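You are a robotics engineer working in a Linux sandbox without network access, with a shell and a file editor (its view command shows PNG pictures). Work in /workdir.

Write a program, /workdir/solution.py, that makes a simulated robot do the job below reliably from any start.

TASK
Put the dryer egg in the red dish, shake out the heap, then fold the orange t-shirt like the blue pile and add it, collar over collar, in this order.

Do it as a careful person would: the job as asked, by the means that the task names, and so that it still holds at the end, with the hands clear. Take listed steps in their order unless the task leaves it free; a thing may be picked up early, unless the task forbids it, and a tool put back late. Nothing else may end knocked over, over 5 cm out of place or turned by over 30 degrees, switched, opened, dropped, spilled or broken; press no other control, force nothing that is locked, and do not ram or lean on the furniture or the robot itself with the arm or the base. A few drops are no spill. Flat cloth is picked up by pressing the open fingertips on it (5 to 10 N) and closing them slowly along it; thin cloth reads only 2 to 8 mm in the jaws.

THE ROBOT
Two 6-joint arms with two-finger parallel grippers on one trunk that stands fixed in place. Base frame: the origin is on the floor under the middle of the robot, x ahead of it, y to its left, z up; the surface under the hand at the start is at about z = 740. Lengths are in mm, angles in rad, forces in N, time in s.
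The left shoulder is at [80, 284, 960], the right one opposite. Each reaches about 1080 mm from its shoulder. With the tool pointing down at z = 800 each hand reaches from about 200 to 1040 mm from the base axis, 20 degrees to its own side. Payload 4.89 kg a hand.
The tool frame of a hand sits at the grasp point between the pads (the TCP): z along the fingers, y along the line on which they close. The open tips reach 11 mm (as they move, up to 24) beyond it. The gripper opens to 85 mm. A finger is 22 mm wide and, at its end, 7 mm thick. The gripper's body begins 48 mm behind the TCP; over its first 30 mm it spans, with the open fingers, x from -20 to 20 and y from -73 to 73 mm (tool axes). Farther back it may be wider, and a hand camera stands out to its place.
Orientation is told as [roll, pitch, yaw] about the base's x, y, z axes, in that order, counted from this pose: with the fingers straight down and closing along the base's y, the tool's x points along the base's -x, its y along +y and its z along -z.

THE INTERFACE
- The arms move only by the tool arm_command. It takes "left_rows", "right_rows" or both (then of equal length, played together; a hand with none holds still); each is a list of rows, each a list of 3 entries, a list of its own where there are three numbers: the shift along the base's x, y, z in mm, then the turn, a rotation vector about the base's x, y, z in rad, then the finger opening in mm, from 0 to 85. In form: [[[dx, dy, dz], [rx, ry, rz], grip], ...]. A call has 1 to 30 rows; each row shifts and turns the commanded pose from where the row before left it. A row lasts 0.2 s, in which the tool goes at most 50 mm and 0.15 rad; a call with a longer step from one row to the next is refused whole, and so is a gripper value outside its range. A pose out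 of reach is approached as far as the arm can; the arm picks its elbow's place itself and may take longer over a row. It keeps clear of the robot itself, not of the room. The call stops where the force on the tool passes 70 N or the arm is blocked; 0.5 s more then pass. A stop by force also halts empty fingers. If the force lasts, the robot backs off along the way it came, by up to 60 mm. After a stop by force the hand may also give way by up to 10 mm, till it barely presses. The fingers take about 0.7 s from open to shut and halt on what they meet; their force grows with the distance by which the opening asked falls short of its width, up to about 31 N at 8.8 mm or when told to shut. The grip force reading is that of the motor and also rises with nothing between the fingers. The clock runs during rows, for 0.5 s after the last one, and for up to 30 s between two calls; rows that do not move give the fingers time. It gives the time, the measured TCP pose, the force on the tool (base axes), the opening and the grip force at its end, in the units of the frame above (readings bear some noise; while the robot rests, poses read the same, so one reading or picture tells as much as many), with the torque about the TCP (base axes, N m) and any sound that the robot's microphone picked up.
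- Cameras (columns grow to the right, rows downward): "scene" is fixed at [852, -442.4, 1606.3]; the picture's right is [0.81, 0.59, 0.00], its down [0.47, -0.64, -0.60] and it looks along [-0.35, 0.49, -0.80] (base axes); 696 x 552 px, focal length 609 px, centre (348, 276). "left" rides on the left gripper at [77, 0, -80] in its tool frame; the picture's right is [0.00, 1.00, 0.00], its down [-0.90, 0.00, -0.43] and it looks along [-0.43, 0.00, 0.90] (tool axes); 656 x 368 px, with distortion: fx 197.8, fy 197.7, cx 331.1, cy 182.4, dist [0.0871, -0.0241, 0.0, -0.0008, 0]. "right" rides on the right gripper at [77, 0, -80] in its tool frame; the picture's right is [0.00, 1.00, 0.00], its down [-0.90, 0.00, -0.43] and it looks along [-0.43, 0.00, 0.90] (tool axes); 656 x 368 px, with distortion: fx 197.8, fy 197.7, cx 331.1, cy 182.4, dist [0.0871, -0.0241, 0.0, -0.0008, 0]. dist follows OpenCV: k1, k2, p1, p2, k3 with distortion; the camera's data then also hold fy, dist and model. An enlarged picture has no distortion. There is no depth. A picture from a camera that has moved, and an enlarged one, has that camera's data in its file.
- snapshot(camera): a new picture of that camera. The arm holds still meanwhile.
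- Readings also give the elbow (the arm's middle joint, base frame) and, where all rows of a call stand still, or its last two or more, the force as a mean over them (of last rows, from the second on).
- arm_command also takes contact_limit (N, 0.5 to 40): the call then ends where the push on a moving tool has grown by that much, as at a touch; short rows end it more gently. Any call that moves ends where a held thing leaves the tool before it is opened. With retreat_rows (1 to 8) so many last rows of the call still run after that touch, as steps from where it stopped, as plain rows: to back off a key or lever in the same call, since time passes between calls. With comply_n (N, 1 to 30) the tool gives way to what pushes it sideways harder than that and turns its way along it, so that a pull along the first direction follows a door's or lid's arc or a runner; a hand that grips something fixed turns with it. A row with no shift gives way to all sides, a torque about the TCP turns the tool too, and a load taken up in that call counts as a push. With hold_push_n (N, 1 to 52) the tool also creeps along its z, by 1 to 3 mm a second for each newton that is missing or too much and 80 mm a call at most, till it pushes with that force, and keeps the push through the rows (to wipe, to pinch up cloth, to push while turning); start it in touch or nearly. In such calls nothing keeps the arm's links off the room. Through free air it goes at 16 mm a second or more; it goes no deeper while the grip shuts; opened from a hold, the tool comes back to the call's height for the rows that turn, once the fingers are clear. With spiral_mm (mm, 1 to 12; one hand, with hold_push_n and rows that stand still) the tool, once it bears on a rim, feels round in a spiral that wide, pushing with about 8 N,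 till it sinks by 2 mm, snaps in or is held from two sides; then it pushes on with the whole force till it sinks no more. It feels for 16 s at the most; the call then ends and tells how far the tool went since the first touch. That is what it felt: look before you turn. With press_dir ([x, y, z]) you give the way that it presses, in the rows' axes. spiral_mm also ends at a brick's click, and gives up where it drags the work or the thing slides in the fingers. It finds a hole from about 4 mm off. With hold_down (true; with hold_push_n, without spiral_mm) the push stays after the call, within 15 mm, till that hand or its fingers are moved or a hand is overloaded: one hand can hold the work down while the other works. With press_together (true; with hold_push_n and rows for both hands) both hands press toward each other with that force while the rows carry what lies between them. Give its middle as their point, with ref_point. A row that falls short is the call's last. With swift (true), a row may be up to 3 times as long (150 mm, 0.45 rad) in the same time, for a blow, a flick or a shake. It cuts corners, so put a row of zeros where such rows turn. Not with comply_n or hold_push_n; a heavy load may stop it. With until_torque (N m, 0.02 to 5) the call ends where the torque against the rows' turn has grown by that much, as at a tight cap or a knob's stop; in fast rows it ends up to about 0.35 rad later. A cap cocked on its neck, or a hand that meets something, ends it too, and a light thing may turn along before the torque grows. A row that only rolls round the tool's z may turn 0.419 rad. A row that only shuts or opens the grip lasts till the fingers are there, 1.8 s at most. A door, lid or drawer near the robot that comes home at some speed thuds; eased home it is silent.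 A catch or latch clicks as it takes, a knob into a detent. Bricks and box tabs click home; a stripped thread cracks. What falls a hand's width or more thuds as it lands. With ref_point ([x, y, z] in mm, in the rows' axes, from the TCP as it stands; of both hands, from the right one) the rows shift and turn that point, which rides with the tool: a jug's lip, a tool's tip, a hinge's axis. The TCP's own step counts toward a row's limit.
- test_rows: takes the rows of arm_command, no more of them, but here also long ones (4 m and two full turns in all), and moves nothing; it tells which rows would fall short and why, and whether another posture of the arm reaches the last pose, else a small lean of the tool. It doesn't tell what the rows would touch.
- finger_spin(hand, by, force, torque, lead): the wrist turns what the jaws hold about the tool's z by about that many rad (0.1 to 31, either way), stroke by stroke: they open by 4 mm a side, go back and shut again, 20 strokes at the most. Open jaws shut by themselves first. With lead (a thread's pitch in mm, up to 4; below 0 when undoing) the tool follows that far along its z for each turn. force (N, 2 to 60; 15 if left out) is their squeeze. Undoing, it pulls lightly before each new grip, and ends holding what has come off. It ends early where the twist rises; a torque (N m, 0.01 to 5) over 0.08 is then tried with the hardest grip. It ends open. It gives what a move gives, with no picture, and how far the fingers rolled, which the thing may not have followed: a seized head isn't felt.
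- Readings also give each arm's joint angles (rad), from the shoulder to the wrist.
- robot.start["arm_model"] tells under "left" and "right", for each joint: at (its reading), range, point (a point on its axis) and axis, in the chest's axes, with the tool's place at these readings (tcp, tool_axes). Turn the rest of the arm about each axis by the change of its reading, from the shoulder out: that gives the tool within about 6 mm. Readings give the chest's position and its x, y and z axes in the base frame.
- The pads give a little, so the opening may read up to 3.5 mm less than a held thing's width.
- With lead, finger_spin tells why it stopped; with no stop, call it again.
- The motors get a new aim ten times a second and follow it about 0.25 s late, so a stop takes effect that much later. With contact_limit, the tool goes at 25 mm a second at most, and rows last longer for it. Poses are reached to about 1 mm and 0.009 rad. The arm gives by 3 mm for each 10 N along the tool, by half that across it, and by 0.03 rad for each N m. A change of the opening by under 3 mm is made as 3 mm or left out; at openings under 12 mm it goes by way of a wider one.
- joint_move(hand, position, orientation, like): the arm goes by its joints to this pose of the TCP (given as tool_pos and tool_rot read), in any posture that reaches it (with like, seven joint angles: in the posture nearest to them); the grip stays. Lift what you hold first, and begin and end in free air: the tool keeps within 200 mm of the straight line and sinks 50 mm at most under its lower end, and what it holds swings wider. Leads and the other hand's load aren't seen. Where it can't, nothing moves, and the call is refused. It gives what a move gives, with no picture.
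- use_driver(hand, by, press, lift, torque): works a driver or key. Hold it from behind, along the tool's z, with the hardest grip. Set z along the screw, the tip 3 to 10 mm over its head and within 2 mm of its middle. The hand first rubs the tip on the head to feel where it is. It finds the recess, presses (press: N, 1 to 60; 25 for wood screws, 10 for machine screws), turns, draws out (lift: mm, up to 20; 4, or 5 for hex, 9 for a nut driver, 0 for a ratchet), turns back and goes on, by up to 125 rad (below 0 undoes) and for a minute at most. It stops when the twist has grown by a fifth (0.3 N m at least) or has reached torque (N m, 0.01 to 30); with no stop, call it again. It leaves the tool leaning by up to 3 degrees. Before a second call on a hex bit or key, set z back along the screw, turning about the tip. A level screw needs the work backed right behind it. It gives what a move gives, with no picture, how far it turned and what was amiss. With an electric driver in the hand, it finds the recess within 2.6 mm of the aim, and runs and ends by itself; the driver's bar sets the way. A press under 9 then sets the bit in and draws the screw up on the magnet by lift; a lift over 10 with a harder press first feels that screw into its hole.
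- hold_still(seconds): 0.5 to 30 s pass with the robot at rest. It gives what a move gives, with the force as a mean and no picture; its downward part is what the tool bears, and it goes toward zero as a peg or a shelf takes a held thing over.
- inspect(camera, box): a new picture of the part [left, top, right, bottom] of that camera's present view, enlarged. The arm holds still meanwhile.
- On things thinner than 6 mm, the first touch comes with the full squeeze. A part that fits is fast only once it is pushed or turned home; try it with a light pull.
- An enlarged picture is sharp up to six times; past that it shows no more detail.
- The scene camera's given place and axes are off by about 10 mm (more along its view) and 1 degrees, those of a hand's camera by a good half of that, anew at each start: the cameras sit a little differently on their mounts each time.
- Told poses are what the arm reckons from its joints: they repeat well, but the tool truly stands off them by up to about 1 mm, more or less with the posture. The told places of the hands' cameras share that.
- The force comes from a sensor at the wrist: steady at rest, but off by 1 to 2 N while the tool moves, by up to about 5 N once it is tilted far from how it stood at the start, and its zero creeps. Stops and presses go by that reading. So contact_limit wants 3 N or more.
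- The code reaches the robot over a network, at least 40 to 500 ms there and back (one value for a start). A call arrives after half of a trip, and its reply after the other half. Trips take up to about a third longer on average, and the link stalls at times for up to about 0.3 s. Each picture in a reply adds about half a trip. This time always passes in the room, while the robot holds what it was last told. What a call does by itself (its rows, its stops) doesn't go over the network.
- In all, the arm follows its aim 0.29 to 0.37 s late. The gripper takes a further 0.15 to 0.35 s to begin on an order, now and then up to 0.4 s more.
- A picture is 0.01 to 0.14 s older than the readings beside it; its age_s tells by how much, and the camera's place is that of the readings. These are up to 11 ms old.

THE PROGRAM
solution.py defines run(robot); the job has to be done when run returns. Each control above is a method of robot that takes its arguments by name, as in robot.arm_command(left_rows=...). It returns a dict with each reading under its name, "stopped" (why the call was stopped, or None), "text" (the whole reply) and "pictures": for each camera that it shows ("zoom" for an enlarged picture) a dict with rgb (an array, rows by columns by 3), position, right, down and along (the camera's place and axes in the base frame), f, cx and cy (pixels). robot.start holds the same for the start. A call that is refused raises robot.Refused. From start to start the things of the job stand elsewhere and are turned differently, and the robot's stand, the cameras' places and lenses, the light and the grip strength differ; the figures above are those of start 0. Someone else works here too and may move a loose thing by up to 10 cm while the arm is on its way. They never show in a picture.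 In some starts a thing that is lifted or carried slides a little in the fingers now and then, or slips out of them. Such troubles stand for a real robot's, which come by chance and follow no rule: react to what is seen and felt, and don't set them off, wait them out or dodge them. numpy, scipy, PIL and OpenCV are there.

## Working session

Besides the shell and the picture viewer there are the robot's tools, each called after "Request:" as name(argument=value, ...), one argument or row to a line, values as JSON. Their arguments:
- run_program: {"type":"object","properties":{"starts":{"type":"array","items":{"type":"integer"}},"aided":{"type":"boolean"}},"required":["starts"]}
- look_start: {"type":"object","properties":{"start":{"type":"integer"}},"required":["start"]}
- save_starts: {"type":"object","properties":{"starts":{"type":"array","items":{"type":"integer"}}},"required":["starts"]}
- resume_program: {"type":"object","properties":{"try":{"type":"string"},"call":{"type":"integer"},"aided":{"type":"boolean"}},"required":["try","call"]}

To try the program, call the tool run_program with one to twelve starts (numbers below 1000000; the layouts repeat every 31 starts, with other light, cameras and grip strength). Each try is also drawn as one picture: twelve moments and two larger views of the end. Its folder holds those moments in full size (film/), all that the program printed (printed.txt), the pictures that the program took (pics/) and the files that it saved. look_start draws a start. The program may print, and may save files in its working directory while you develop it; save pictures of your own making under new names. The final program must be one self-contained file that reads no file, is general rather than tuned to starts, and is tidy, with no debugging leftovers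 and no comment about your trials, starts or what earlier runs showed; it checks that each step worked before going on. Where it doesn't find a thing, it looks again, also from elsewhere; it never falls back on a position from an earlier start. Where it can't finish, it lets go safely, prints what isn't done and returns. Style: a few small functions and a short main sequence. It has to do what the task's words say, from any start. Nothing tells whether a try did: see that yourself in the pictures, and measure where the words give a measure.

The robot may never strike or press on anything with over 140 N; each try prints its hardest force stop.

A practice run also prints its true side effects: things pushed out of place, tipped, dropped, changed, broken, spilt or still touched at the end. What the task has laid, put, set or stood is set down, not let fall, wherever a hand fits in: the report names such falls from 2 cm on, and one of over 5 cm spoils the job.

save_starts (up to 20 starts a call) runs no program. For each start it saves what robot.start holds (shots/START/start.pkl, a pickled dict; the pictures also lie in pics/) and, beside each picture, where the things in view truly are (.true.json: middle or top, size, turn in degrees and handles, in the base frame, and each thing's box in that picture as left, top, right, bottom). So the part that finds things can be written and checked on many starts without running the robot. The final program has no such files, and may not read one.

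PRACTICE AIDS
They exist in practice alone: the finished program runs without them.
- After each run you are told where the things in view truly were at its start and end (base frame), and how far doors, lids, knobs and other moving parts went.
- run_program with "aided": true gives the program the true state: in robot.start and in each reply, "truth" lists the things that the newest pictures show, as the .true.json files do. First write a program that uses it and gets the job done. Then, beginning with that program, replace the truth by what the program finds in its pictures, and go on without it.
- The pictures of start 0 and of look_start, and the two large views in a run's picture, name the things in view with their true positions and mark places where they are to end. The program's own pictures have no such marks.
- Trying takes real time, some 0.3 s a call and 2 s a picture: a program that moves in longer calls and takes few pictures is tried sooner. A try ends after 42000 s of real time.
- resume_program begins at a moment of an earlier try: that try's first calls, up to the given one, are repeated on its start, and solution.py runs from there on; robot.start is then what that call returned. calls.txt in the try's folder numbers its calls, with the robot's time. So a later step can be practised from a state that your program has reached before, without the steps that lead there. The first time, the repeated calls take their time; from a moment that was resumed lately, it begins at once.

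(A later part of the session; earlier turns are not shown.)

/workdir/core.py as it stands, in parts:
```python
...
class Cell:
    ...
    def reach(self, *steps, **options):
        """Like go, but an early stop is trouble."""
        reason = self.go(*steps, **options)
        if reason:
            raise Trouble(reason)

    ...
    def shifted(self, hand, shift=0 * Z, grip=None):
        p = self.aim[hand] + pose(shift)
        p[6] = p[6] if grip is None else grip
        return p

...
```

```bash
cd /workdir && sed -n 1,330p core.py
```

```text
"""Puts the dryer egg in its dish, shakes out the heap, folds the t-shirt and adds it to the pile.

Lengths are in mm. Directions on the table are as the robot sees them, and heights count from the table top.
"""
import itertools

import cv2
import numpy as np
from scipy import ndimage
from scipy.optimize import least_squares, minimize
from scipy.spatial.distance import cdist
from scipy.spatial.transform import Rotation
from scipy.special import expit
from scipy.stats import theilslopes

X, Y, Z = np.eye(3)
TABLE_HEIGHT = 740
HANDS = ("left", "right")
SIDE = {"left": 1, "right": -1}
SHOULDER = {hand: np.array([60, 420 * SIDE[hand], 220]) for hand in HANDS}
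DRAG = 8  # how far a fold drags the cloth along
LOW_LIFT = (281, 110), (194, 213), (68, 261)  # ways for the hem: depth from the table's edge, and height
HIGH_LIFT = (320, 150), (200, 340), (40, 440), *[(-25, 450)] * 5, (-25, 261)
LAY_OUT = (116, 266), (241, 234), (362, 100), (407, 25), (432, 4)
HIGH_ARC = (0.8, 0.3), (0.6, 0.6), (0, 0.85), (-0.6, 0.6)
LOW_ARC = (0.8, 0.18), (0.4, 0.3), (-0.1, 0.35), (-0.5, 0.3), (-0.8, 0.2)  # rolls a flap over without it hanging
LAG = 0.025  # how far the lower half falls behind for each mm that the folded shirt is drawn to the right
TILTS = sorted(np.arange(-5, 11) / 10, key=abs)

WOOD, EGG, DISH, PILE, SHIRT, GREY, DARK = range(7)
NAMES = {EGG: "dryer egg", DISH: "red dish", PILE: "blue pile", SHIRT: "orange t-shirt"}
WOOD_TINT = np.array([0.19, 0.31])  # log(R/G) and log(G/B) of the table in neutral light
# The tint of each kind of surface, less that of the table.
TINTS = np.array([(0, 0), (.03, -.75), (.58, -.23), (-.45, -.58), (.26, .21), (-.19, -.31)])
# The colour that glares first, the part of the tint that then still tells, and how far that may fade.
GLARE = {EGG: (2, (1, 0), 0.1), PILE: (2, (-1, 0), 0.2), SHIRT: (0, (0, 1), 0.08)}


class Trouble(Exception):
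    """A step did not work."""


# Geometry

def unit(v):
    return v / np.linalg.norm(v)


def flat(v):
    return v * (1, 1, 0)


def heading(angle):
    return np.array([np.cos(angle), np.sin(angle), 0])


def bearing(v):
    return np.arctan2(v[1], v[0])


def left_of(v):
    return np.cross(Z, v)


def nearest_turn(angle, period, near):
    return (angle - near + period / 2) % period + near - period / 2


# The arms

def pose(tip, yaw=0.0, roll=0.0, lean=0.0, grip=0.0):
    """Place of the shut fingertips, the hand's turn and its opening.

    At yaw 0 the fingers close along y; roll points them toward y, lean toward x.
    """
    return np.array([*tip, yaw, roll, lean, grip], float)


def tool(p):
    """TCP and rotation for a pose."""
    turn = Rotation.from_euler("ZXY", p[3:6] * (1, 1, -1))
    return p[:3] + turn.apply(24 * Z), turn


def shortening(opening):
    """How far the fingertips stand back at this opening from where they are when shut."""
    return 56.1 - np.sqrt(57.15 ** 2 - (opening / 2 - 5) ** 2)


def arm(hand, p):
    """The reach left over at a pose, outward or inward, and balls (x, y, z, radius) that cover the arm there."""
    tcp, turn = tool(p)
    ahead, across, back = turn.as_matrix().T
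    side, shoulder, wrist = SIDE[hand], SHOULDER[hand], tcp + 242 * back
    away = flat(wrist - shoulder)
    radial = heading(bearing(away) + side * np.arcsin(min(1, 134 / np.linalg.norm(away))))
    offset = side * left_of(radial)
    knuckle = wrist - 100 * unit(np.cross(left_of(radial), back))
    r, z = (knuckle - shoulder) @ radial, knuckle[2] - shoulder[2]
    span = np.hypot(r, z)
    rise = np.arctan2(z, r) + np.arccos(np.clip((span ** 2 + 425 ** 2 - 392 ** 2) / (850 * span), -1, 1))
    elbow = shoulder + 425 * (np.cos(rise) * radial + np.sin(rise) * Z)
    limbs = [(shoulder - 138 * offset, elbow - 138 * offset, 58), (elbow, knuckle + 127 * offset, 48),
             (knuckle + 127 * offset, knuckle, 45), (knuckle, wrist, 45), (wrist + 50 * back, tcp + 100 * back, 45),
             (tcp + 65 * back - 45 * across, tcp + 65 * back + 45 * across, 28),
             (tcp + 85 * back, tcp + 85 * back - 77 * ahead, 25), (tcp + 60 * back, tcp, 20)]
    balls = np.vstack([np.linspace([*a, r], [*b, r], 9) for a, b, r in limbs])
    return min(817 - span, np.linalg.norm(away) - 280), balls


def gap(a, b):
    return (cdist(a[:, :3], b[:, :3]) - a[:, 3:] - b[:, 3]).min()


def easiest(choices):
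    """Picks one pose for each hand, the earlier the better, so that the arms reach and keep apart: (strain, step)."""
    rated = [[(p, rank, *arm(hand, p)) for rank, p in enumerate(poses)] for hand, poses in choices.items()]

    def strain(combination):
        total = sum(0.7 * rank + max(0, 20 - spare) for _, rank, spare, _ in combination)
        if len(combination) == 2:
            total += max(0, 35 - gap(*(entry[3] for entry in combination)))
        return total

    best = min(itertools.product(*rated), key=strain)
    return strain(best), {hand: entry[0] for hand, entry in zip(choices, best)}


def tilted(hand, p, level):
    """The pose with the fingers ever more tilted from or to the shoulder; `level` keeps its roll."""
    away = unit(flat(p[:3] - SHOULDER[hand]))
    roll, lean = away @ left_of(heading(p[3])), away @ heading(p[3])
    if level:
        roll, lean = 0, np.copysign(0.65, lean)
    return [p + pose(11 * abs(np.sin(t * lean)) * Z, 0, t * roll, t * lean) for t in TILTS]


def within_reach(step, level=False):
    return easiest({hand: tilted(hand, p, level) for hand, p in step.items()})[1]


def halfway(hand, a, b, early):
    """The pose between two others, bowed away from the shoulder; `early` gives it the second's height and turn."""
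    middle = (a + b) / 2
    if early:
        middle[2:] = b[2:]
    away, *ends = (flat(p[:3] - SHOULDER[hand]) for p in (middle, a, b))
    radius = min(380, np.linalg.norm(ends, axis=1).mean())
    return middle + pose(unit(away) * max(0, radius - np.linalg.norm(away)))


# Pictures

def project(picture, points):
    d = points - picture["position"]
    depth = d @ picture["along"]
    depth = np.where(depth > 1, depth, np.nan)
    x, y = d @ picture["right"] / depth, d @ picture["down"] / depth
    if picture.get("dist") is not None:
        k1, k2, p1, p2, k3 = picture["dist"]
        r2 = np.where(x * x + y * y < 3.2, x * x + y * y, np.nan)
        k = 1 + k1 * r2 + k2 * r2 ** 2 + k3 * r2 ** 3
        x, y = x * k + 2 * p1 * x * y + p2 * (r2 + 2 * x * x), y * k + p1 * (r2 + 2 * y * y) + 2 * p2 * x * y
    return np.stack([picture["cx"] + picture["f"] * x, picture["cy"] + picture.get("fy", picture["f"]) * y], -1)


def colours(picture, points):
    """What the picture shows at a grid of points; black outside it."""
    pixels = np.nan_to_num(project(picture, points), nan=-9).astype(np.float32)
    return cv2.remap(picture["rgb"], pixels[..., 0], pixels[..., 1], cv2.INTER_LINEAR)


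def plan_view(picture, centre, half, step):
    """The picture laid onto the level plane through `centre`: grid points and their colours."""
    ticks = np.arange(half, -half, -step)
    points = centre + ticks[:, None, None] * X + ticks[None, :, None] * Y
    return points, colours(picture, points)


def remounted(picture, error):
    """The picture with its camera shifted and turned in its own axes."""
    axes = np.array([picture["right"], picture["down"], picture["along"]]).T
    right, down, along = (axes @ Rotation.from_rotvec(error[3:]).as_matrix()).T
    return dict(picture, position=picture["position"] + axes @ error[:3], right=right, down=down, along=along)


def tint(rgb):
    logs = np.log(cv2.GaussianBlur(rgb.astype(np.float32), (0, 0), 0.8) + 4)
    return logs[..., :2] - logs[..., 1:]


def table_tint(rgb, roughly, leeways):
    """Homes in on the tint that most bright pixels share, looking ever closer round the last guess."""
    shades, red = tint(rgb).reshape(-1, 2), rgb[..., 0].ravel() / 255
    brightness = np.where(red < 0.99, red ** 4, 0.05)  # glaring pixels tell little
    for leeway in leeways:
        weights = brightness * np.exp(-((shades - roughly) ** 2).sum(1) / (2 * leeway ** 2))
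        roughly = roughly + weights @ (shades - roughly) / (weights.sum() + 5)
    return roughly


def classify(rgb, wood):
    """The kind of surface at each pixel, given nearly the table's tint."""
    shade = tint(rgb) - table_tint(rgb, wood, (0.05, 0.04))
    kinds = np.linalg.norm(shade[..., None, :] - TINTS, axis=-1).argmin(-1)
    kinds[rgb.max(-1) < 55] = DARK
    return kinds


def surfaces(rgb, wood):
    """Kinds of surface in a wide view, where the duller floor is not taken for the table."""
    light, kinds = cv2.GaussianBlur(rgb[..., 1], (0, 0), 1.5), classify(rgb, wood)
    woody = light[kinds == WOOD]
    dull = cv2.threshold(woody[woody > 0.4 * np.percentile(woody, 90)], 0, 255, cv2.THRESH_OTSU)[0]
    kinds[(kinds == WOOD) & (light < dull)] = GREY
    return kinds


def largest(mask):
    labels, count = ndimage.label(ndimage.binary_opening(mask))
    if not count:
        return labels > 0
    return ndimage.binary_fill_holes(labels == 1 + np.bincount(labels.ravel())[1:].argmax())


def showing(rgb, wood, kind):
    """The pixels of this kind. Where its strongest colour glares, it is known by the ratio of the other two."""
    mask = classify(rgb, wood) == kind
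    if kind in GLARE and largest(mask).any():
        colour, other_two, leeway = GLARE[kind]
        ratio = tint(rgb) @ other_two
        mask |= (rgb[..., colour] > 245) & (ratio > np.median(ratio[largest(mask)]) - leeway)
    return mask


# Outlines

def rectangle(points, roughly):
    """Centre, axis nearest to `roughly`, and (length, width) of the least box round the points."""
    centre, _, degrees = cv2.minAreaRect(points[:, :2].astype(np.float32))
    axis = max((heading(np.radians(degrees + 90 * k)) for k in range(4)), key=lambda v: v @ roughly)
    return np.array([*centre, 0]), axis, (np.ptp(points @ axis), np.ptp(points @ left_of(axis)))


def folded_outline(points):
    """Like rectangle, for a folded shirt: the axis points to the end that the neck notches."""
    centre, axis, size = rectangle(points, X)
    if size[0] < size[1]:
        axis, size = left_of(axis), size[::-1]
    return centre, min(axis, -axis, key=lambda end: (edge(points, centre, end) - centre) @ end), np.array(size)


def edge(points, through, outward, band=10):
    """Where the line from `through` along `outward` leaves the points."""
    near = points[np.abs((points - through) @ left_of(outward)) < band]
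    if not len(near):
        raise Trouble("the cloth is not where its edge should be")
    return through + outward * np.percentile((near - through) @ outward, 99.5)


def outermost(points, direction):
    return flat(points[np.argsort(points @ direction)[-4:]].mean(0))


def corners(points, end, splay=1.0):
    """The left and the right corner of the cloth's end that lies toward `end`, seen along it."""
    return [outermost(points, end + side * splay * left_of(end)) for side in (1, -1)]


def guide_line(points, end, depth, sides=(1, -1)):
    """The line along one side of the cloth, or midway between both, from `end` to `depth`: its start and direction."""
    start = np.mean(corners(points, end), 0)
    marks = [np.mean([edge(points, start - d * end, side * left_of(end)) for side in sides], 0)
             for d in np.linspace(40, depth, 6)]
    axis = unit(np.mean(marks[:3], 0) - np.mean(marks[3:], 0))
    middle = np.mean(marks, 0)
    return middle + ((start - middle) @ axis) * axis, axis


def longest(points, roughly):
    """The direction of the longest line through the points."""
    hull = cv2.convexHull(points[:, :2].astype(np.float32))[:, 0]
    a, b = np.unravel_index(cdist(hull, hull).argmax(), (len(hull), len(hull)))
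    line = unit(np.append(hull[a] - hull[b], 0))
    return line if line @ roughly > 0 else -line


def loose_end(points, outward, depth, toward):
    """Where to take the end of the cloth that sticks out along `outward`, near its side that lies `toward`."""
    end = flat(points[points @ outward > (points @ outward).max() - depth])
    across = left_of(outward) * np.sign(left_of(outward) @ toward)
    low, high = np.percentile(end @ across, (2, 98))
    middle = end.mean(0)
    middle += across * (max((low + high) / 2, high - 22) - middle @ across)
    return edge(end, middle, outward, 12) - 14 * outward


def fit_table(points, votes):
    """The rectangle that takes in the most votes: centre, axis away from the robot, half depth and half length."""
    def loss(x):
        d, ahead = points[::2, ::2] - (*x[:2], 0), heading(x[2] / 500)
        inside = expit((x[3] - abs(d @ ahead)) / 5) * expit((x[4] - abs(d @ left_of(ahead))) / 5)
        return -(votes[::2, ::2] * inside).sum()

    top = points[largest(ndimage.binary_opening(votes > 0, iterations=4))]
    across = np.linalg.svd(top - top.mean(0), full_matrices=False)[2][1]
    centre, ahead, size = rectangle(top, across * np.sign(across[0]))
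    fits = [minimize(loss, [*centre[:2], 500 * bearing(ahead), size[0] / 2, size[1] / 2 + hidden], method="BFGS",
                     options={"maxiter": 40}) for hidden in (0, 300)]
    x = min(fits, key=lambda fit: fit.fun).x
    return np.array([*x[:2], 0]), heading(x[2] / 500), x[3], x[4]


class Cell:
    """The robot with what it has learnt of its surroundings."""

    def __init__(self, robot):
        self.robot = robot
        self.state = dict(robot.start)
        self.aim = {hand: pose(0 * Z, grip=min(85, self.state[hand + "_gripper_width"])) for hand in HANDS}
        self.take_measured_poses(HANDS)
        self.lookouts = itertools.cycle(((500, 315, 416), (450, 520, 416), (600, 230, 380)))
        self.mount = np.zeros(6)
        self.wood = WOOD_TINT
        self.table = self.fold_size = self.pile = self.middle_line = self.left_edge = None
        self.places, self.shirt_length = {}, 0
        self.origin, self.ahead, self.left = 0 * X, X, Y

    def take_measured_poses(self, hands):
        for hand in hands:
```

```bash
cd /workdir && sed -n 330,640p core.py
```

```text
        for hand in hands:
            turn = Rotation.from_euler("xyz", self.state[hand + "_tool_rot"])
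            yaw, roll, pitch = turn.as_euler("ZXY")
            tip = self.state[hand + "_tool_pos"] - turn.apply(24 * Z) - TABLE_HEIGHT * Z
            self.aim[hand] = pose(tip, nearest_turn(yaw, 2 * np.pi, self.aim[hand][3]), roll, -pitch, self.aim[hand][6])

    def go(self, *steps, pace=49, **options):
        """Runs through steps {hand: pose}. Gives the reason if the robot stopped early, else None."""
        hands = [hand for hand in HANDS if any(hand in step for step in steps)]
        rows = {hand: [] for hand in hands}
        for step in steps:
            count = 1
            for hand, p in step.items():
                change = p - self.aim[hand]
                twist = np.abs(change[3:6]).sum()
                count = max(count, (np.linalg.norm(change[:3]) + 24 * twist) / pace,
                            twist / (0.44 if options.get("swift") else 0.147))
            for hand in hands:
                goal = step.get(hand, self.aim[hand])
                path = [tool(p) for p in np.linspace(self.aim[hand], goal, int(np.ceil(count)) + 1)]
                rows[hand] += [[(b - a).tolist(), (s * r.inv()).as_rotvec().tolist(), goal[6]]
                               for (a, r), (b, s) in zip(path, path[1:])]
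                self.aim[hand] = goal
        for first in range(0, len(rows[hands[0]]), 30):
            self.state.update(self.robot.arm_command(
                **{hand + "_rows": rows[hand][first:first + 30] for hand in hands}, **options))
            reason = self.state["stopped"] or ("out of reach" if "out of reach" in self.state["text"] else None)
            if reason:
                self.take_measured_poses(hands)
                return reason
        return None

    def reach(self, *steps, **options):
        """Like go, but an early stop is trouble."""
        reason = self.go(*steps, **options)
        if reason:
            raise Trouble(reason)

    def move(self, *steps, **options):
        """Like reach, with the hands tilted as far as the arms need."""
        self.reach(*map(within_reach, steps), **options)

    def travel(self, step):
        """Takes the hands through free air, one after the other if the arms would else come too close."""
        def route(early, turns):
            poses = [dict(self.aim)]
            for hands in turns:
                poses.append({**poses[-1], **{h: halfway(h, self.aim[h], step[h], early) for h in hands if h in step}})
                poses.append({**poses[-1], **{h: step[h] for h in hands if h in step}})
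            return poses

        def room(poses):
            return min(40, *(gap(*(arm(hand, a[hand] + t * (b[hand] - a[hand]))[1] for hand in HANDS))
                             for a, b in zip(poses, poses[1:]) for t in np.linspace(0, 1, 8)))

        orders = [HANDS], [["left"], ["right"]], [["right"], ["left"]]
        return self.go(*max((route(early, turns) for early in (False, True) for turns in orders), key=room)[1:])

    def shifted(self, hand, shift=0 * Z, grip=None):
        p = self.aim[hand] + pose(shift)
        p[6] = p[6] if grip is None else grip
        return p

    def parked(self, hand):
        return pose((330, 580 * SIDE[hand], 300), -0.8 * SIDE[hand], grip=self.aim[hand][6])

    def park(self):
        self.travel({hand: self.parked(hand) for hand in HANDS})

    def yaw_across(self, hand, line):
        """The yaw at which the fingers close along `line` with the camera toward the hand's own side."""
        return nearest_turn(bearing(line) - np.pi / 2, np.pi, bearing(self.ahead) - 0.6 * SIDE[hand])

    def spot(self, depth, height=0):
        """A point on the middle line of the work area, `depth` in from the table's near edge."""
        return self.origin + depth * self.ahead + height * Z

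    def abreast(self, depth, height, span):
        """Poses for both hands, `span` apart on either side of that line."""
        return {hand: pose(self.spot(depth, height) + SIDE[hand] * span / 2 * self.left,
                           self.yaw_across(hand, self.ahead)) for hand in HANDS}

    def picture(self, reply):
        picture = next(iter(reply["pictures"].values()))
        return dict(picture, position=picture["position"] - TABLE_HEIGHT * Z)

    def photograph(self, target, distance, yaw=None, lean=0.0):
        """An enlarged picture from the right hand with the target in its middle."""
        yaw = bearing(target - SHOULDER["right"]) if yaw is None else yaw
        views = []
        for tilt in TILTS:
            ahead, _, back = tool(pose(target, yaw, lean=lean + tilt))[1].as_matrix().T
            views.append(pose(target + (0.985 * distance - 104) * back + (77 - 0.17 * distance) * ahead,
                              yaw, lean=lean + tilt, grip=85))
        step = easiest({"left": [self.parked("left")], "right": views})[1]
        if self.travel(step):
            for hand in HANDS:
                self.go({hand: step[hand]})
        return remounted(self.picture(self.robot.inspect(camera="right", box=[150, 0, 510, 230])), self.mount)

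    def find(self, kind, height, distance):
        """The points that a thing covers at this height. Looks again till it is seen whole, from above."""
        for _ in range(4):
            if kind in self.places:
                near = flat(self.places.pop(kind)) + height * Z
                points, rgb = plan_view(self.photograph(near, distance), near, 0.7 * distance, distance / 400)
                seen = largest(ndimage.binary_closing(showing(rgb, self.wood, kind), iterations=2))
                if seen.sum() > 200:
                    self.places[kind] = points[seen].mean(0)
                    whole = ndimage.binary_erosion(rgb.any(-1), iterations=4)[seen].all()
                    if whole and np.linalg.norm(self.places[kind] - near) < 0.2 * distance:
                        return points[seen]
                    distance *= 1 if whole else 1.1
                    continue
            survey(self)
        self.places.pop(kind, None)
        raise Trouble(f"the {NAMES[kind]} was not found")

    def press_down(self, step, force=6):
        """Sets the fingertips on the cloth at these poses, with about this force."""
        self.reach({hand: p + pose(25 * Z) for hand, p in step.items()})
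        unloaded = {hand: self.state[hand + "_force"][2] for hand in step}
        self.reach({hand: p + pose(10 * Z) for hand, p in step.items()}, step)
        for _ in range(3):
            excess = {hand: self.state[hand + "_force"][2] - unloaded[hand] - force for hand in step}
            if max(map(abs, excess.values())) < 3:
                return
            self.reach({hand: self.shifted(hand, excess[hand] / 4 * Z) for hand in step})

    def squeeze(self, hands):
        """Shuts the fingers. Those that halt before they grip firmly are eased and shut again."""
        for _ in range(3):
            self.reach({hand: self.shifted(hand, grip=0) for hand in hands})
            hands = [hand for hand in hands if self.state[hand + "_finger_force"] < 10]
            if not hands:
                return
            self.reach({hand: self.shifted(hand, 3 * Z, self.state[hand + "_gripper_width"] + 1) for hand in hands})
        raise Trouble("the fingers do not grip firmly")

    def pinch(self, grips, opening):
        """Takes cloth at {hand: (point, yaw)} by pressing the open fingertips there and shutting them.

        A hand that gets too little takes a wider bite. Tells how much more cloth each hand has gathered that way.
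        """
        if any((point - self.origin) @ self.ahead < 0 for point, _ in grips.values()):
            raise Trouble("the cloth hangs off the table where it is to be taken")
        low = within_reach({hand: pose(point, yaw, grip=opening) for hand, (point, yaw) in grips.items()}, level=True)
        self.travel(within_reach({hand: p + pose(130 * Z) for hand, p in low.items()}))
        gathered = dict.fromkeys(grips, 0)
        for bite in opening + np.array([0, 12, 24]):
            self.press_down({hand: p + pose(-shortening(bite) * Z, grip=bite - opening) for hand, p in low.items()})
            self.squeeze(low)
            low = {hand: p for hand, p in low.items() if not self.holds([hand], 1.8)}
            if not low:
                return gathered
            gathered.update({hand: gathered[hand] + 0.4 * bite for hand in low})
        raise Trouble("the fingers got no cloth")

    def holds(self, hands, thickness=1):
        return all(self.state[hand + "_gripper_width"] > self.aim[hand][6] + thickness for hand in hands)

    def check_hold(self, hands):
        if not self.holds(hands):
            raise Trouble("the fingers lost their hold")

    def let_go(self, hands, opening=45, sweep=0 * Z, brush=0):
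        """Opens the fingers, the hand moving along `sweep` so that the rear one stays put, and draws them back.

        With `brush`, they first stroke on that far, which uncurls the cloth's edge.
        """
        gaps = (*np.linspace(14, opening, 3), opening) if sweep.any() else (opening,)
        self.go(*({hand: self.shifted(hand, width / 2 * sweep, width) for hand in hands} for width in gaps))
        if brush:
            self.go(within_reach({hand: self.shifted(hand, brush * (sweep + Z / 4)) for hand in hands}), pace=12)
        self.go(within_reach({hand: self.shifted(hand, tool(self.aim[hand])[1].apply(25 * Z) + 45 * Z)
                              for hand in hands}))

    def back_off(self):
        """Sets down what the hands hold and lets go."""
        holding = [hand for hand in HANDS if self.holds([hand])]
        if holding:
            self.go({hand: self.shifted(hand, (6 - self.aim[hand][2]) * Z) for hand in holding}, contact_limit=5)
        for hand in HANDS:
            self.let_go([hand], max(56, self.aim[hand][6]))

    def persist(self, step, tries=4):
        """Does a step, beginning it anew when it goes wrong. Tells whether it worked."""
        for _ in range(tries):
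            try:
                step(self)
                return True
            except (Trouble, self.robot.Refused, ValueError, IndexError, cv2.error) as trouble:
                print(f"{step.__name__}: {trouble}")
                self.back_off()
        return False


# Getting to know the table

def survey(cell):
    """Looks round with both hands, each time from elsewhere, for the table and the rough places of the things."""
    lookout, views, woods = np.array(next(cell.lookouts)), [], {}
    for lean in (-0.25, 0.3):
        cell.travel(within_reach({hand: pose(lookout * (1, SIDE[hand], 1), lean=lean, grip=85) for hand in HANDS}))
        for hand in HANDS:
            points, rgb = plan_view(cell.picture(cell.robot.snapshot(camera=hand)), 750 * X, 1100, 5)
            if hand not in woods:
                woods[hand] = table_tint(rgb, WOOD_TINT, np.geomspace(0.25, 0.04, 8))
            views.append(surfaces(rgb, woods[hand]))
    cell.wood = woods["right"]
    count = {kind: (np.array(views) == kind).sum(0) for kind in range(DARK)}
    cell.table = centre, ahead, depth, length = fit_table(points, np.sign(count[WOOD] - count[GREY]) - 0.1)
    inside = (abs((points - centre) @ ahead) < depth - 10) & (abs((points - centre) @ left_of(ahead)) < length - 10)
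    for kind in NAMES:
        seen = largest(inside & (count[kind] >= count[WOOD].clip(1)))
        if seen.any():
            cell.places[kind] = points[seen].mean(0)


def calibrate(cell):
    """Finds how the right camera really sits on its mount by seeing the egg from several sides."""
    egg = flat(cell.places[EGG]) + 26 * Z
    toward = bearing(egg - SHOULDER["right"])
    sightings = []
    for turn, distance, lean, aside in ((-1.5, 420, 0, 0), (-1.5, 220, -.4, 0), (0, 420, 0, 130),
                                        (1.5, 220, .3, 0), (1.5, 420, 0, 0), (0, 420, .3, -130)):
        picture = cell.photograph(egg + aside * left_of(heading(toward)), distance, toward + turn, lean)
        rows, columns = np.nonzero(largest(showing(picture["rgb"], cell.wood, EGG)))
        if not len(rows):
            raise Trouble("the egg is out of view")
        rays = np.column_stack([columns - picture["cx"], rows - picture["cy"], 0 * rows + picture["f"]])
        ray = (rays / np.linalg.norm(rays, axis=1, keepdims=True) ** 4).sum(0)
        sightings.append((picture, ray[:2] / ray[2] * picture["f"] + (picture["cx"], picture["cy"])))

    def misfit(x):
        misses = [2 * (project(remounted(picture, x[:6]), x[6:]) - pixel) for picture, pixel in sightings]
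        return np.concatenate([*misses, x[:3] / 4, x[3:6] / 0.007])

    cell.mount += least_squares(misfit, [*np.zeros(6), *egg], x_scale=[1, 1, 1, .002, .002, .002, 1, 1, 1]).x[:6]


def near_edge(cell, near, ahead):
    """A point on the table's near edge and the direction square to it, from a close look."""
    picture = cell.photograph(near + 60 * ahead, 400, bearing(ahead))
    depths, sides = np.arange(-60, 60, 1.5), np.arange(-180, 181, 12)
    points = near + depths[:, None, None] * ahead + sides[None, :, None] * left_of(ahead)
    light = colours(dict(picture, rgb=cv2.GaussianBlur(picture["rgb"], (0, 0), 1)), points)[..., 0].astype(float)
    steps = depths[np.cumsum(light - light.mean(0), 0).argmin(0)] + 0.75
    slope, offset = theilslopes(steps, sides, method="joint")[:2]
    return near + offset * ahead, unit(ahead - slope * left_of(ahead))


def choose_work_area(cell):
    """Sets the size to fold to, and the line along which to spread the shirt: clear of dish and pile, in easy reach."""
    centre, ahead, depth, length = cell.table
    left, middle = left_of(ahead), centre - depth * ahead
    dish, pile = cell.find(DISH, 24, 350), cell.find(PILE, 34, 400)
    cell.fold_size = folded_outline(pile)[2]

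    def stretch(origin):
        return max(np.linalg.norm(flat(origin + inward * ahead + SIDE[hand] * aside * left - SHOULDER[hand]))
                   for hand in HANDS for inward, aside in ((430, 160), (170, -240)))

    least = max(((dish - middle) @ left).max() + 280, ((pile - middle) @ left).max() + 250)
    places = [middle + aside * left for aside in np.linspace(min(least, length - 285), length - 285, 60)]
    cell.origin, cell.ahead = near_edge(cell, min(places, key=stretch), ahead)
    cell.left = left_of(cell.ahead)


# The egg

def set_egg_down(cell, place, yaw):
    """Carries the egg low over to a place and lowers it till it touches. Tells whether it got all the way down."""
    cell.move({"right": cell.shifted("right", (54 - cell.aim["right"][2]) * Z)},
              {"right": pose(place + 54 * Z, yaw, grip=30)})
    if cell.state["right_gripper_width"] < 36:
        raise Trouble("the egg slipped out of the fingers")
    cell.go({"right": cell.shifted("right", -50 * Z)}, pace=3, contact_limit=4)
    return cell.aim["right"][2] < 24


def egg_is_in_dish(cell):
    dish = rectangle(cell.find(DISH, 24, 300), X)[0]
    return np.linalg.norm(flat(cell.find(EGG, 24, 300).mean(0)) - dish) < 40


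def put_egg_in_dish(cell):
    """Takes the egg across its waist and sets it in the dish; puts it back if it meets something on the way down."""
    dish, along, _ = rectangle(cell.find(DISH, 24, 350), X)
    shell = cell.find(EGG, 23, 240)
    egg = flat(shell.mean(0))
    lengthwise = np.linalg.svd(shell - shell.mean(0), full_matrices=False)[2][0]
    if np.linalg.norm(dish - egg) < 125:
        lengthwise = dish - egg
    yaw = nearest_turn(bearing(lengthwise), np.pi, bearing(egg - SHOULDER["right"]) - 0.2)
    cell.move(*({"right": pose(egg + height * Z, yaw, grip=85)} for height in (90, 50)))
    cell.move({"right": pose(egg + 6 * Z, yaw, grip=85)}, pace=5, contact_limit=6)
    cell.go({"right": cell.shifted("right", grip=30)})
    if cell.state["right_gripper_width"] < 36:
        raise Trouble("the fingers missed the egg")
    if not set_egg_down(cell, dish, nearest_turn(bearing(along) + np.pi / 4, np.pi / 2, yaw)):
        set_egg_down(cell, egg, yaw)
    cell.places[EGG] = cell.aim["right"][:3]
    cell.let_go(["right"], 56)
    if not egg_is_in_dish(cell):
        raise Trouble("the egg is not in the dish")


# Spreading the shirt

def draw_out(cell, distance=165):
```

```bash
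cd /workdir && sed -n 640,930p core.py
```

```text
def draw_out(cell, distance=165):
    """Pulls the loose end on the heap's right away from it, which bares the other end too."""
    cloth = cell.find(SHIRT, 3, 450)
    end = cloth[(cloth @ longest(cloth, cell.left)).argmin()]
    outward = unit(flat(end - cloth.mean(0)))
    start = loose_end(cloth, outward, 18, cell.ahead)
    pull = unit(0.5 * unit(flat(SHOULDER["right"] - start)) - cell.left)
    hand = "left" if (start + distance / 2 * pull)[1] > 0 else "right"
    yaw = cell.yaw_across(hand, left_of(outward))
    cell.park()
    cell.pinch({hand: (start, yaw)}, 40)
    cell.move(*({hand: pose(start + along * pull + height * Z, yaw)}
                for along, height in ((20, 20), (distance - 20, 20), (distance, 3))), pace=35)
    cell.check_hold([hand])
    cell.let_go([hand])
    cell.places[SHIRT] = cloth.mean(0) + distance / 2 * pull


def shake_out(cell, cloth, stroke=45):
    """Lifts the shirt by the cuffs, pulls it taut, shakes it and lays it down with the hem away from the robot."""
    line = longest(cloth, cell.left)
    ends = {hand: loose_end(cloth, SIDE[hand] * line, 30, cell.ahead) for hand in HANDS}
    yaws = {hand: cell.yaw_across(hand, left_of(line)) for hand in HANDS}
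    cell.pinch({hand: (ends[hand], yaws[hand]) for hand in HANDS}, 40)
    cell.move({hand: pose(ends[hand] + 140 * Z, yaws[hand]) for hand in HANDS}, cell.abreast(230, 355, 360))
    cell.go(cell.abreast(230, 355, 580), pace=10, contact_limit=3)
    cell.check_hold(HANDS)
    span = np.linalg.norm(cell.aim["left"][:3] - cell.aim["right"][:3])
    cell.move(*(cell.abreast(230, 400 + swing, span - 24) for swing in (stroke, stroke, -stroke, -stroke) * 3),
              pace=140, swift=True)
    cell.move(*(cell.abreast(depth, height, span - slack) for depth, height, slack in
                ((343, 295, 0), (303, 245, 0), (103, 65, 6), (63, 25, 12), (33, 2, 20))))
    cell.check_hold(HANDS)
    cell.let_go(HANDS)
    cell.places[SHIRT] = cell.spot(160)


def pull_flat(cell, lift):
    """Lifts the hem till the top of the shirt drops open over the table's edge, then draws all of it onto the table."""
    ends = corners(cell.find(SHIRT, 4, 600), cell.ahead)
    across = unit(ends[0] - ends[1])
    axis, span = -left_of(across), np.linalg.norm(ends[0] - ends[1]) - 30
    cell.pinch({hand: (end - 4 * axis - 15 * SIDE[hand] * across, cell.yaw_across(hand, axis))
                for hand, end in zip(HANDS, ends)}, 44)
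    path = [cell.abreast(depth, height, span) for depth, height in (*lift, *[(-1, 261)] * 6, *LAY_OUT)]
    if cell.go(*map(within_reach, path)):
        cell.move(*path[-len(LAY_OUT):])  # what is still held must not be let go over the edge
    cell.check_hold(HANDS)
    cell.let_go(HANDS)
    cell.places[SHIRT] = cell.spot(230)


def open_outline(cell):
    """The points, the hem's middle and the axis of the spread shirt, once its outline shows that it lies open."""
    cloth = cell.find(SHIRT, 4, 600)
    hem, axis = guide_line(cloth, cell.ahead, 200)
    across, (length, width) = (cloth - hem) @ left_of(axis), cell.fold_size
    if (np.ptp(cloth @ axis) < 1.8 * length or min(across.max(), -across.min()) < 0.9 * width
            or np.linalg.norm(np.subtract(*corners(cloth, axis))) < 1.55 * width):
        raise Trouble("the shirt does not lie flat")
    return cloth, hem, axis


def smooth_shoulders(cell, sleeve=100, opening=76):
    """Strokes both shoulders outward till they lie square to the body, which draws the pleats out of the neck.

    Each hand strokes with its inner finger; wide open, the fingers give and do not chatter on the table.
    """
    cloth, hem, axis = open_outline(cell)
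    outward = {hand: SIDE[hand] * left_of(axis) for hand in HANDS}
    aside = {hand: ((cloth - hem) @ outward[hand]).max() - sleeve for hand in HANDS}
    points = {hand: edge(cloth, hem + aside[hand] * outward[hand], -axis, 6) + 16 * axis for hand in HANDS}
    middle = hem - max((hem - point) @ axis for point in points.values()) * axis
    low = within_reach({hand: pose(points[hand] + (opening / 2 + 3) * outward[hand] + (3 - shortening(opening)) * Z,
                                   cell.yaw_across(hand, outward[hand]), grip=opening) for hand in HANDS}, level=True)
    cell.travel(within_reach({hand: p + pose(130 * Z) for hand, p in low.items()}))
    cell.press_down(low, 5)
    cell.reach({hand: cell.shifted(hand, flat(middle + (max(aside.values()) + 6) * outward[hand] - points[hand]))
                for hand in HANDS}, pace=6)
    cell.move({hand: cell.shifted(hand, 70 * Z) for hand in HANDS})


def spread(cell):
    """Shakes the heap out, lays the shirt flat and smooths it. A half-open shirt is hung by its hem instead."""
    cloth = cell.find(SHIRT, 3, 500)
    if np.ptp(cloth @ cell.ahead) > 280 and np.ptp(cloth @ cell.left) > 440:
        pull_flat(cell, HIGH_LIFT)
    else:
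        shake_out(cell, cloth)
        pull_flat(cell, LOW_LIFT)
    smooth_shoulders(cell)
    cloth, hem, axis = open_outline(cell)
    collar_tips = corners(cloth, -axis, 0.17)
    if np.linalg.norm(np.subtract(*collar_tips)) < 0.525 * cell.fold_size[1]:
        raise Trouble("the collar is pleated or tucked under")
    cell.middle_line = hem, unit(hem - np.mean(collar_tips, 0))


# Folding

def fold(cell, edges, crease, outward, arc, opening, inset, tilt, drop, slide=0, brush=0, drift=lambda: 0 * Z):
    """Takes the cloth's edge at {hand: point} and lays it over the crease line.

    The cloth is first drawn outward by `slide`. `arc` is the hands' way, out from the crease and up, in lengths of
    the flap; at its third point `drift` tells how far to shift the rest. The hands end tilted by `tilt`, `drop` high.
    """
    yaws = {hand: cell.yaw_across(hand, outward) for hand in edges}
    gathered = cell.pinch({hand: (point - inset * outward, yaws[hand]) for hand, point in edges.items()}, opening)
    taken = {hand: cell.shifted(hand, 6 * Z) for hand in edges}
    drawn = {hand: p + pose(slide * outward + 6 * Z) for hand, p in taken.items()}
    steps = [{} for _ in range(len(arc) + 1)]
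    for hand, point in edges.items():
        flap = max(10, (point - crease) @ outward - inset - DRAG - gathered[hand])
        hinge = flat(point) - (inset + flap - slide) * outward
        roll = tilt * left_of(heading(yaws[hand])) @ outward
        for step, (out, up) in zip(steps, [*(flap * np.array(arc)), (opening / 2 - DRAG - flap, drop)]):
            step[hand] = pose(hinge + out * outward + up * Z, yaws[hand], roll * np.clip(0.2 - out / flap, 0, 1))
    stopped = slide and cell.go(within_reach(drawn), pace=30)
    if stopped or cell.go(*map(within_reach, steps[:3]), pace=35) or not cell.holds(edges):
        cell.move({hand: p + pose(30 * Z) for hand, p in taken.items()}, taken, pace=35)
        raise Trouble("the edge could not be lifted")
    shift = pose(drift())
    steps = [{hand: p + shift for hand, p in step.items()} for step in steps[3:]]
    if cell.go(*map(within_reach, steps), pace=35):
        cell.move(steps[-1], pace=35)
    cell.let_go(edges, 40, -outward, brush)


def fold_side(cell, side, crease, axis):
    """Folds in what lies beyond the crease on the left (1) or the right (-1), by the hem's corner and the sleeve."""
    outward = side * left_of(axis)

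    def strain(edges):
        return easiest({hand: tilted(hand, pose(point, cell.yaw_across(hand, outward)), True)
                        for hand, point in edges.items()})[0]

    for _ in range(3):
        cloth = cell.find(SHIRT, 4, 600)
        cuff = outermost(cloth[(crease - cloth) @ axis > 200], outward)
        points = edge(cloth, crease - 18 * axis, outward), edge(cloth, cuff + 24 * axis, outward, 5)
        points = [point for point in points if (point - crease) @ outward > 25]
        if not points:
            return
        edges = min((dict(zip(hands, points)) for hands in (HANDS, HANDS[::-1])), key=strain)
        fold(cell, edges, crease, outward, HIGH_ARC, opening=42, inset=4, tilt=0.5, drop=11 if side == 1 else 15)
    raise Trouble("the side does not stay folded in")


def fold_left_side(cell):
    """Creases the shirt half the pile's width from its middle line."""
    hem, axis = cell.middle_line
    fold_side(cell, 1, hem + cell.fold_size[1] / 2 * left_of(axis), axis)


def fold_right_side(cell):
    """Creases the shirt the pile's width from its left edge, less what the bends add."""
    cell.left_edge = cell.left_edge or guide_line(cell.find(SHIRT, 4, 600), cell.ahead, 360, [1])
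    hem, axis = cell.left_edge
    fold_side(cell, -1, hem - (cell.fold_size[1] - 20) * left_of(axis), axis)


def hem_drift(cell, expected, axis):
    """How far the hem's right corner lies from where it is expected, seen from the right hand as it stands."""
    picture = remounted(cell.picture(cell.robot.snapshot(camera="right")), cell.mount)
    points, rgb = plan_view(picture, expected + 8 * Z, 160, 1.5)
    end = largest(showing(rgb, cell.wood, SHIRT) & ((points - expected) @ axis > -70))
    shift = corners(points[end], axis)[1] - expected if end.any() else 0 * Z
    return shift if np.linalg.norm(shift) < 50 else 0 * Z


def draw_back(cell):
    """After a fold has gone wrong, draws the shirt out by its hem till it lies at full length on the table again."""
    ends = corners(cell.find(SHIRT, 6, 600), cell.ahead)
    way = max(10, cell.shirt_length + 30 - (np.mean(ends, 0) - cell.origin) @ cell.ahead)
    grips = {hand: (end - 12 * cell.ahead - 14 * SIDE[hand] * cell.left, cell.yaw_across(hand, cell.ahead))
             for hand, end in zip(HANDS, ends)}
    cell.pinch(grips, 48)
    cell.move(*({hand: pose(point + along * cell.ahead + height * Z, yaw) for hand, (point, yaw) in grips.items()}
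                for along, height in ((10, 15), (way, 15), (way, 6))), pace=25)
    cell.let_go(HANDS)
    cell.places[SHIRT] = cell.spot(230)


def fold_in_half(cell):
    """Lays the collar end over the hem end, to the pile's length; first draws the shirt taut and within reach."""
    if cell.shirt_length:
        draw_back(cell)
    cloth = cell.find(SHIRT, 6, 600)
    hem, axis = guide_line(cloth, cell.ahead, 0.8 * np.ptp(cloth @ cell.ahead))
    length, left = np.percentile((hem - cloth) @ axis, 99.9), left_of(axis)
    cell.shirt_length = max(cell.shirt_length, length)
    if length < 1.6 * cell.fold_size[0]:
        raise Trouble("the shirt is too short to be folded over")
    chest = hem - (length - 80) * axis
    shoulders = {hand: edge(cloth, edge(cloth, chest, SIDE[hand] * left, 25) - 14 * SIDE[hand] * left, -axis, 6)
                 for hand in HANDS}
    stretch = max(np.linalg.norm(flat(hem + SIDE[hand] * 80 * left - SHOULDER[hand])) for hand in HANDS)
    nearer, slack = np.clip(stretch - 800, 0, 150), cell.shirt_length - length
    crease = hem - (length - cell.fold_size[0] - 22) * axis
    corner = corners(cloth, axis)[1] - (nearer + DRAG) * axis
    lag = LAG * ((crease - cell.places[PILE]) @ left)
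    cell.places[SHIRT] = crease + (cell.fold_size[0] / 2 - nearer - slack) * axis
    fold(cell, shoulders, crease, -axis, LOW_ARC, opening=48, inset=10, tilt=0.6, drop=16, slide=nearer + slack,
         brush=35, drift=lambda: hem_drift(cell, corner, axis) + lag * left)


def check_fold(cell):
    if np.abs(rectangle(cell.find(SHIRT, 18, 400), cell.ahead)[2] - cell.fold_size).max() > 35:
        raise Trouble("the shirt is not folded to the pile's size")


# The pile

def scoop(cell, point, inward, bite, angles):
    """Takes all layers of an edge in the right hand: one finger rests on the cloth, the other slides in under it."""
    _, across, back = tool(pose(point, *angles))[1].as_matrix().T
    across *= np.sign(across @ inward)
    resting = point + bite * inward + 11 * abs(np.sin(angles[2])) * Z
    first, *shutting = (pose(resting + span * (across / 2 - flat(across)) - shortening(span) * back, *angles, grip=span)
                        for span in (*np.linspace(70, 12, 13), 6))
    shutting[-1][6] = 0
    cell.travel(within_reach({"right": first + pose(130 * Z)}))
    cell.reach(*({"right": first + pose(height * Z)} for height in (40, 10, 0, 0)))
    cell.reach(*({"right": p} for p in shutting + 2 * shutting[-1:]))
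    cell.check_hold(["right"])


def draw_onto(cell, centre, axis, at=98, bite=40, slant=0.45, swerve=0.15, skew=0.06):
    """Takes the folded shirt by its right side, `at` from the fold, and draws it sideways onto the pile.

    The shirt trails like a cart and a little askew. To bring it in square, the hand swings out past the pile's
    middle line and turns `skew` further. It rises before the pile, so that the shirt does not push the top one along.
    """
    cloth, (length, width) = cell.find(SHIRT, 18, 400), cell.fold_size
    middle, back = guide_line(cloth, -cell.ahead, 160)
    trail, laid = left_of(-back), left_of(axis)
    side = edge(cloth, middle - at * back, -trail)
    yaw = cell.yaw_across("right", trail)
    turn = nearest_turn(bearing(laid) - bearing(trail), 2 * np.pi, 0)
    if abs(turn) > 1 or (side - centre) @ laid < width / 2 + 20:
        raise Trouble("the shirt cannot be drawn onto the pile from where it lies")
    goal = centre + (at + 5 - length / 2) * axis + ((side - middle) @ trail + bite - 15) * laid
    # For a far pile the hand leans from the outset, so that it does not twist the cloth on the way.
    lean = min(0.55, within_reach({"right": pose(goal + 54 * Z, yaw + turn, slant)})["right"][5])
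    slant, turn = slant - 0.4 * lean, turn - skew * (1 - 5 * lean)
    scoop(cell, side, trail, bite, (yaw, slant, lean))
    start, run_up = flat(cell.aim["right"][:3]), width - bite + 57
    approach = laid + (0.05 - swerve * (start - goal) @ axis / max(100, (start - goal) @ laid - run_up)) * axis
    away = unit(goal + run_up * approach - start)
    path = [(start + 20 * away, 30, 0), (start + 60 * away, 75, turn / 3)]
    path += [(goal + out * approach, height, turn)
             for out, height in ((run_up, 118), (run_up - 75, 128), (45, 118), (12, 85), (0, 54))]
    cell.move(*({"right": pose(place + height * Z, yaw + turned, slant, lean)} for place, height, turned in path),
              pace=30)
    cell.check_hold(["right"])
    cell.let_go(["right"], 36, -laid)


def add_to_pile(cell):
    """Finds how the pile lies now and lays the shirt on it the same way round."""
    centre, axis, size = folded_outline(cell.find(PILE, 34, 400))
    if np.abs(size - cell.fold_size).max() > 20:
        raise Trouble("the pile is partly covered")
    draw_onto(cell, centre, axis)
    cell.pile, cell.places[SHIRT] = (centre, axis), centre


def check_pile(cell):
    """Checks that the shirt's edges lie over those of the pile."""
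    centre, axis = cell.pile
    offsets = (cell.find(SHIRT, 52, 400) - centre) @ np.array([axis, left_of(axis)]).T
    misfit = np.abs(np.abs(np.percentile(offsets, (0.2, 99.8), axis=0)) - cell.fold_size / 2).max()
    if misfit > 25:
        raise Trouble(f"an edge of the shirt is {misfit:.0f} mm off the pile's")


JOB = (("put the dryer egg in the red dish", (survey, put_egg_in_dish)),
       ("shake out the heap", (calibrate, choose_work_area, draw_out, spread)),
       ("fold the t-shirt", (fold_left_side, fold_right_side, fold_in_half, check_fold)),
       ("add it to the pile", (add_to_pile, check_pile)))


def run(robot):
    cell = Cell(robot)
    for done, (_, steps) in enumerate(JOB):
        if not all(map(cell.persist, steps)):
            print("Not done:", "; ".join(name for name, _ in JOB[done:]))
            break
    cell.park()
```

```bash
cd /workdir && python - <<'E'
s=open('core.py').read()
a='''        for _ in range(3):
            self.reach({hand: self.shifted(hand, grip=0) for hand in hands})'''
assert s.count(a)==1
s=s.replace(a,a.replace('range(3)','range(4)'))
open('core.py','w').write(s)
E
cp core.py solution.py; cp core.py tmp/sol_087.py; python -c "import solution"
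```

```text
(no output)
```

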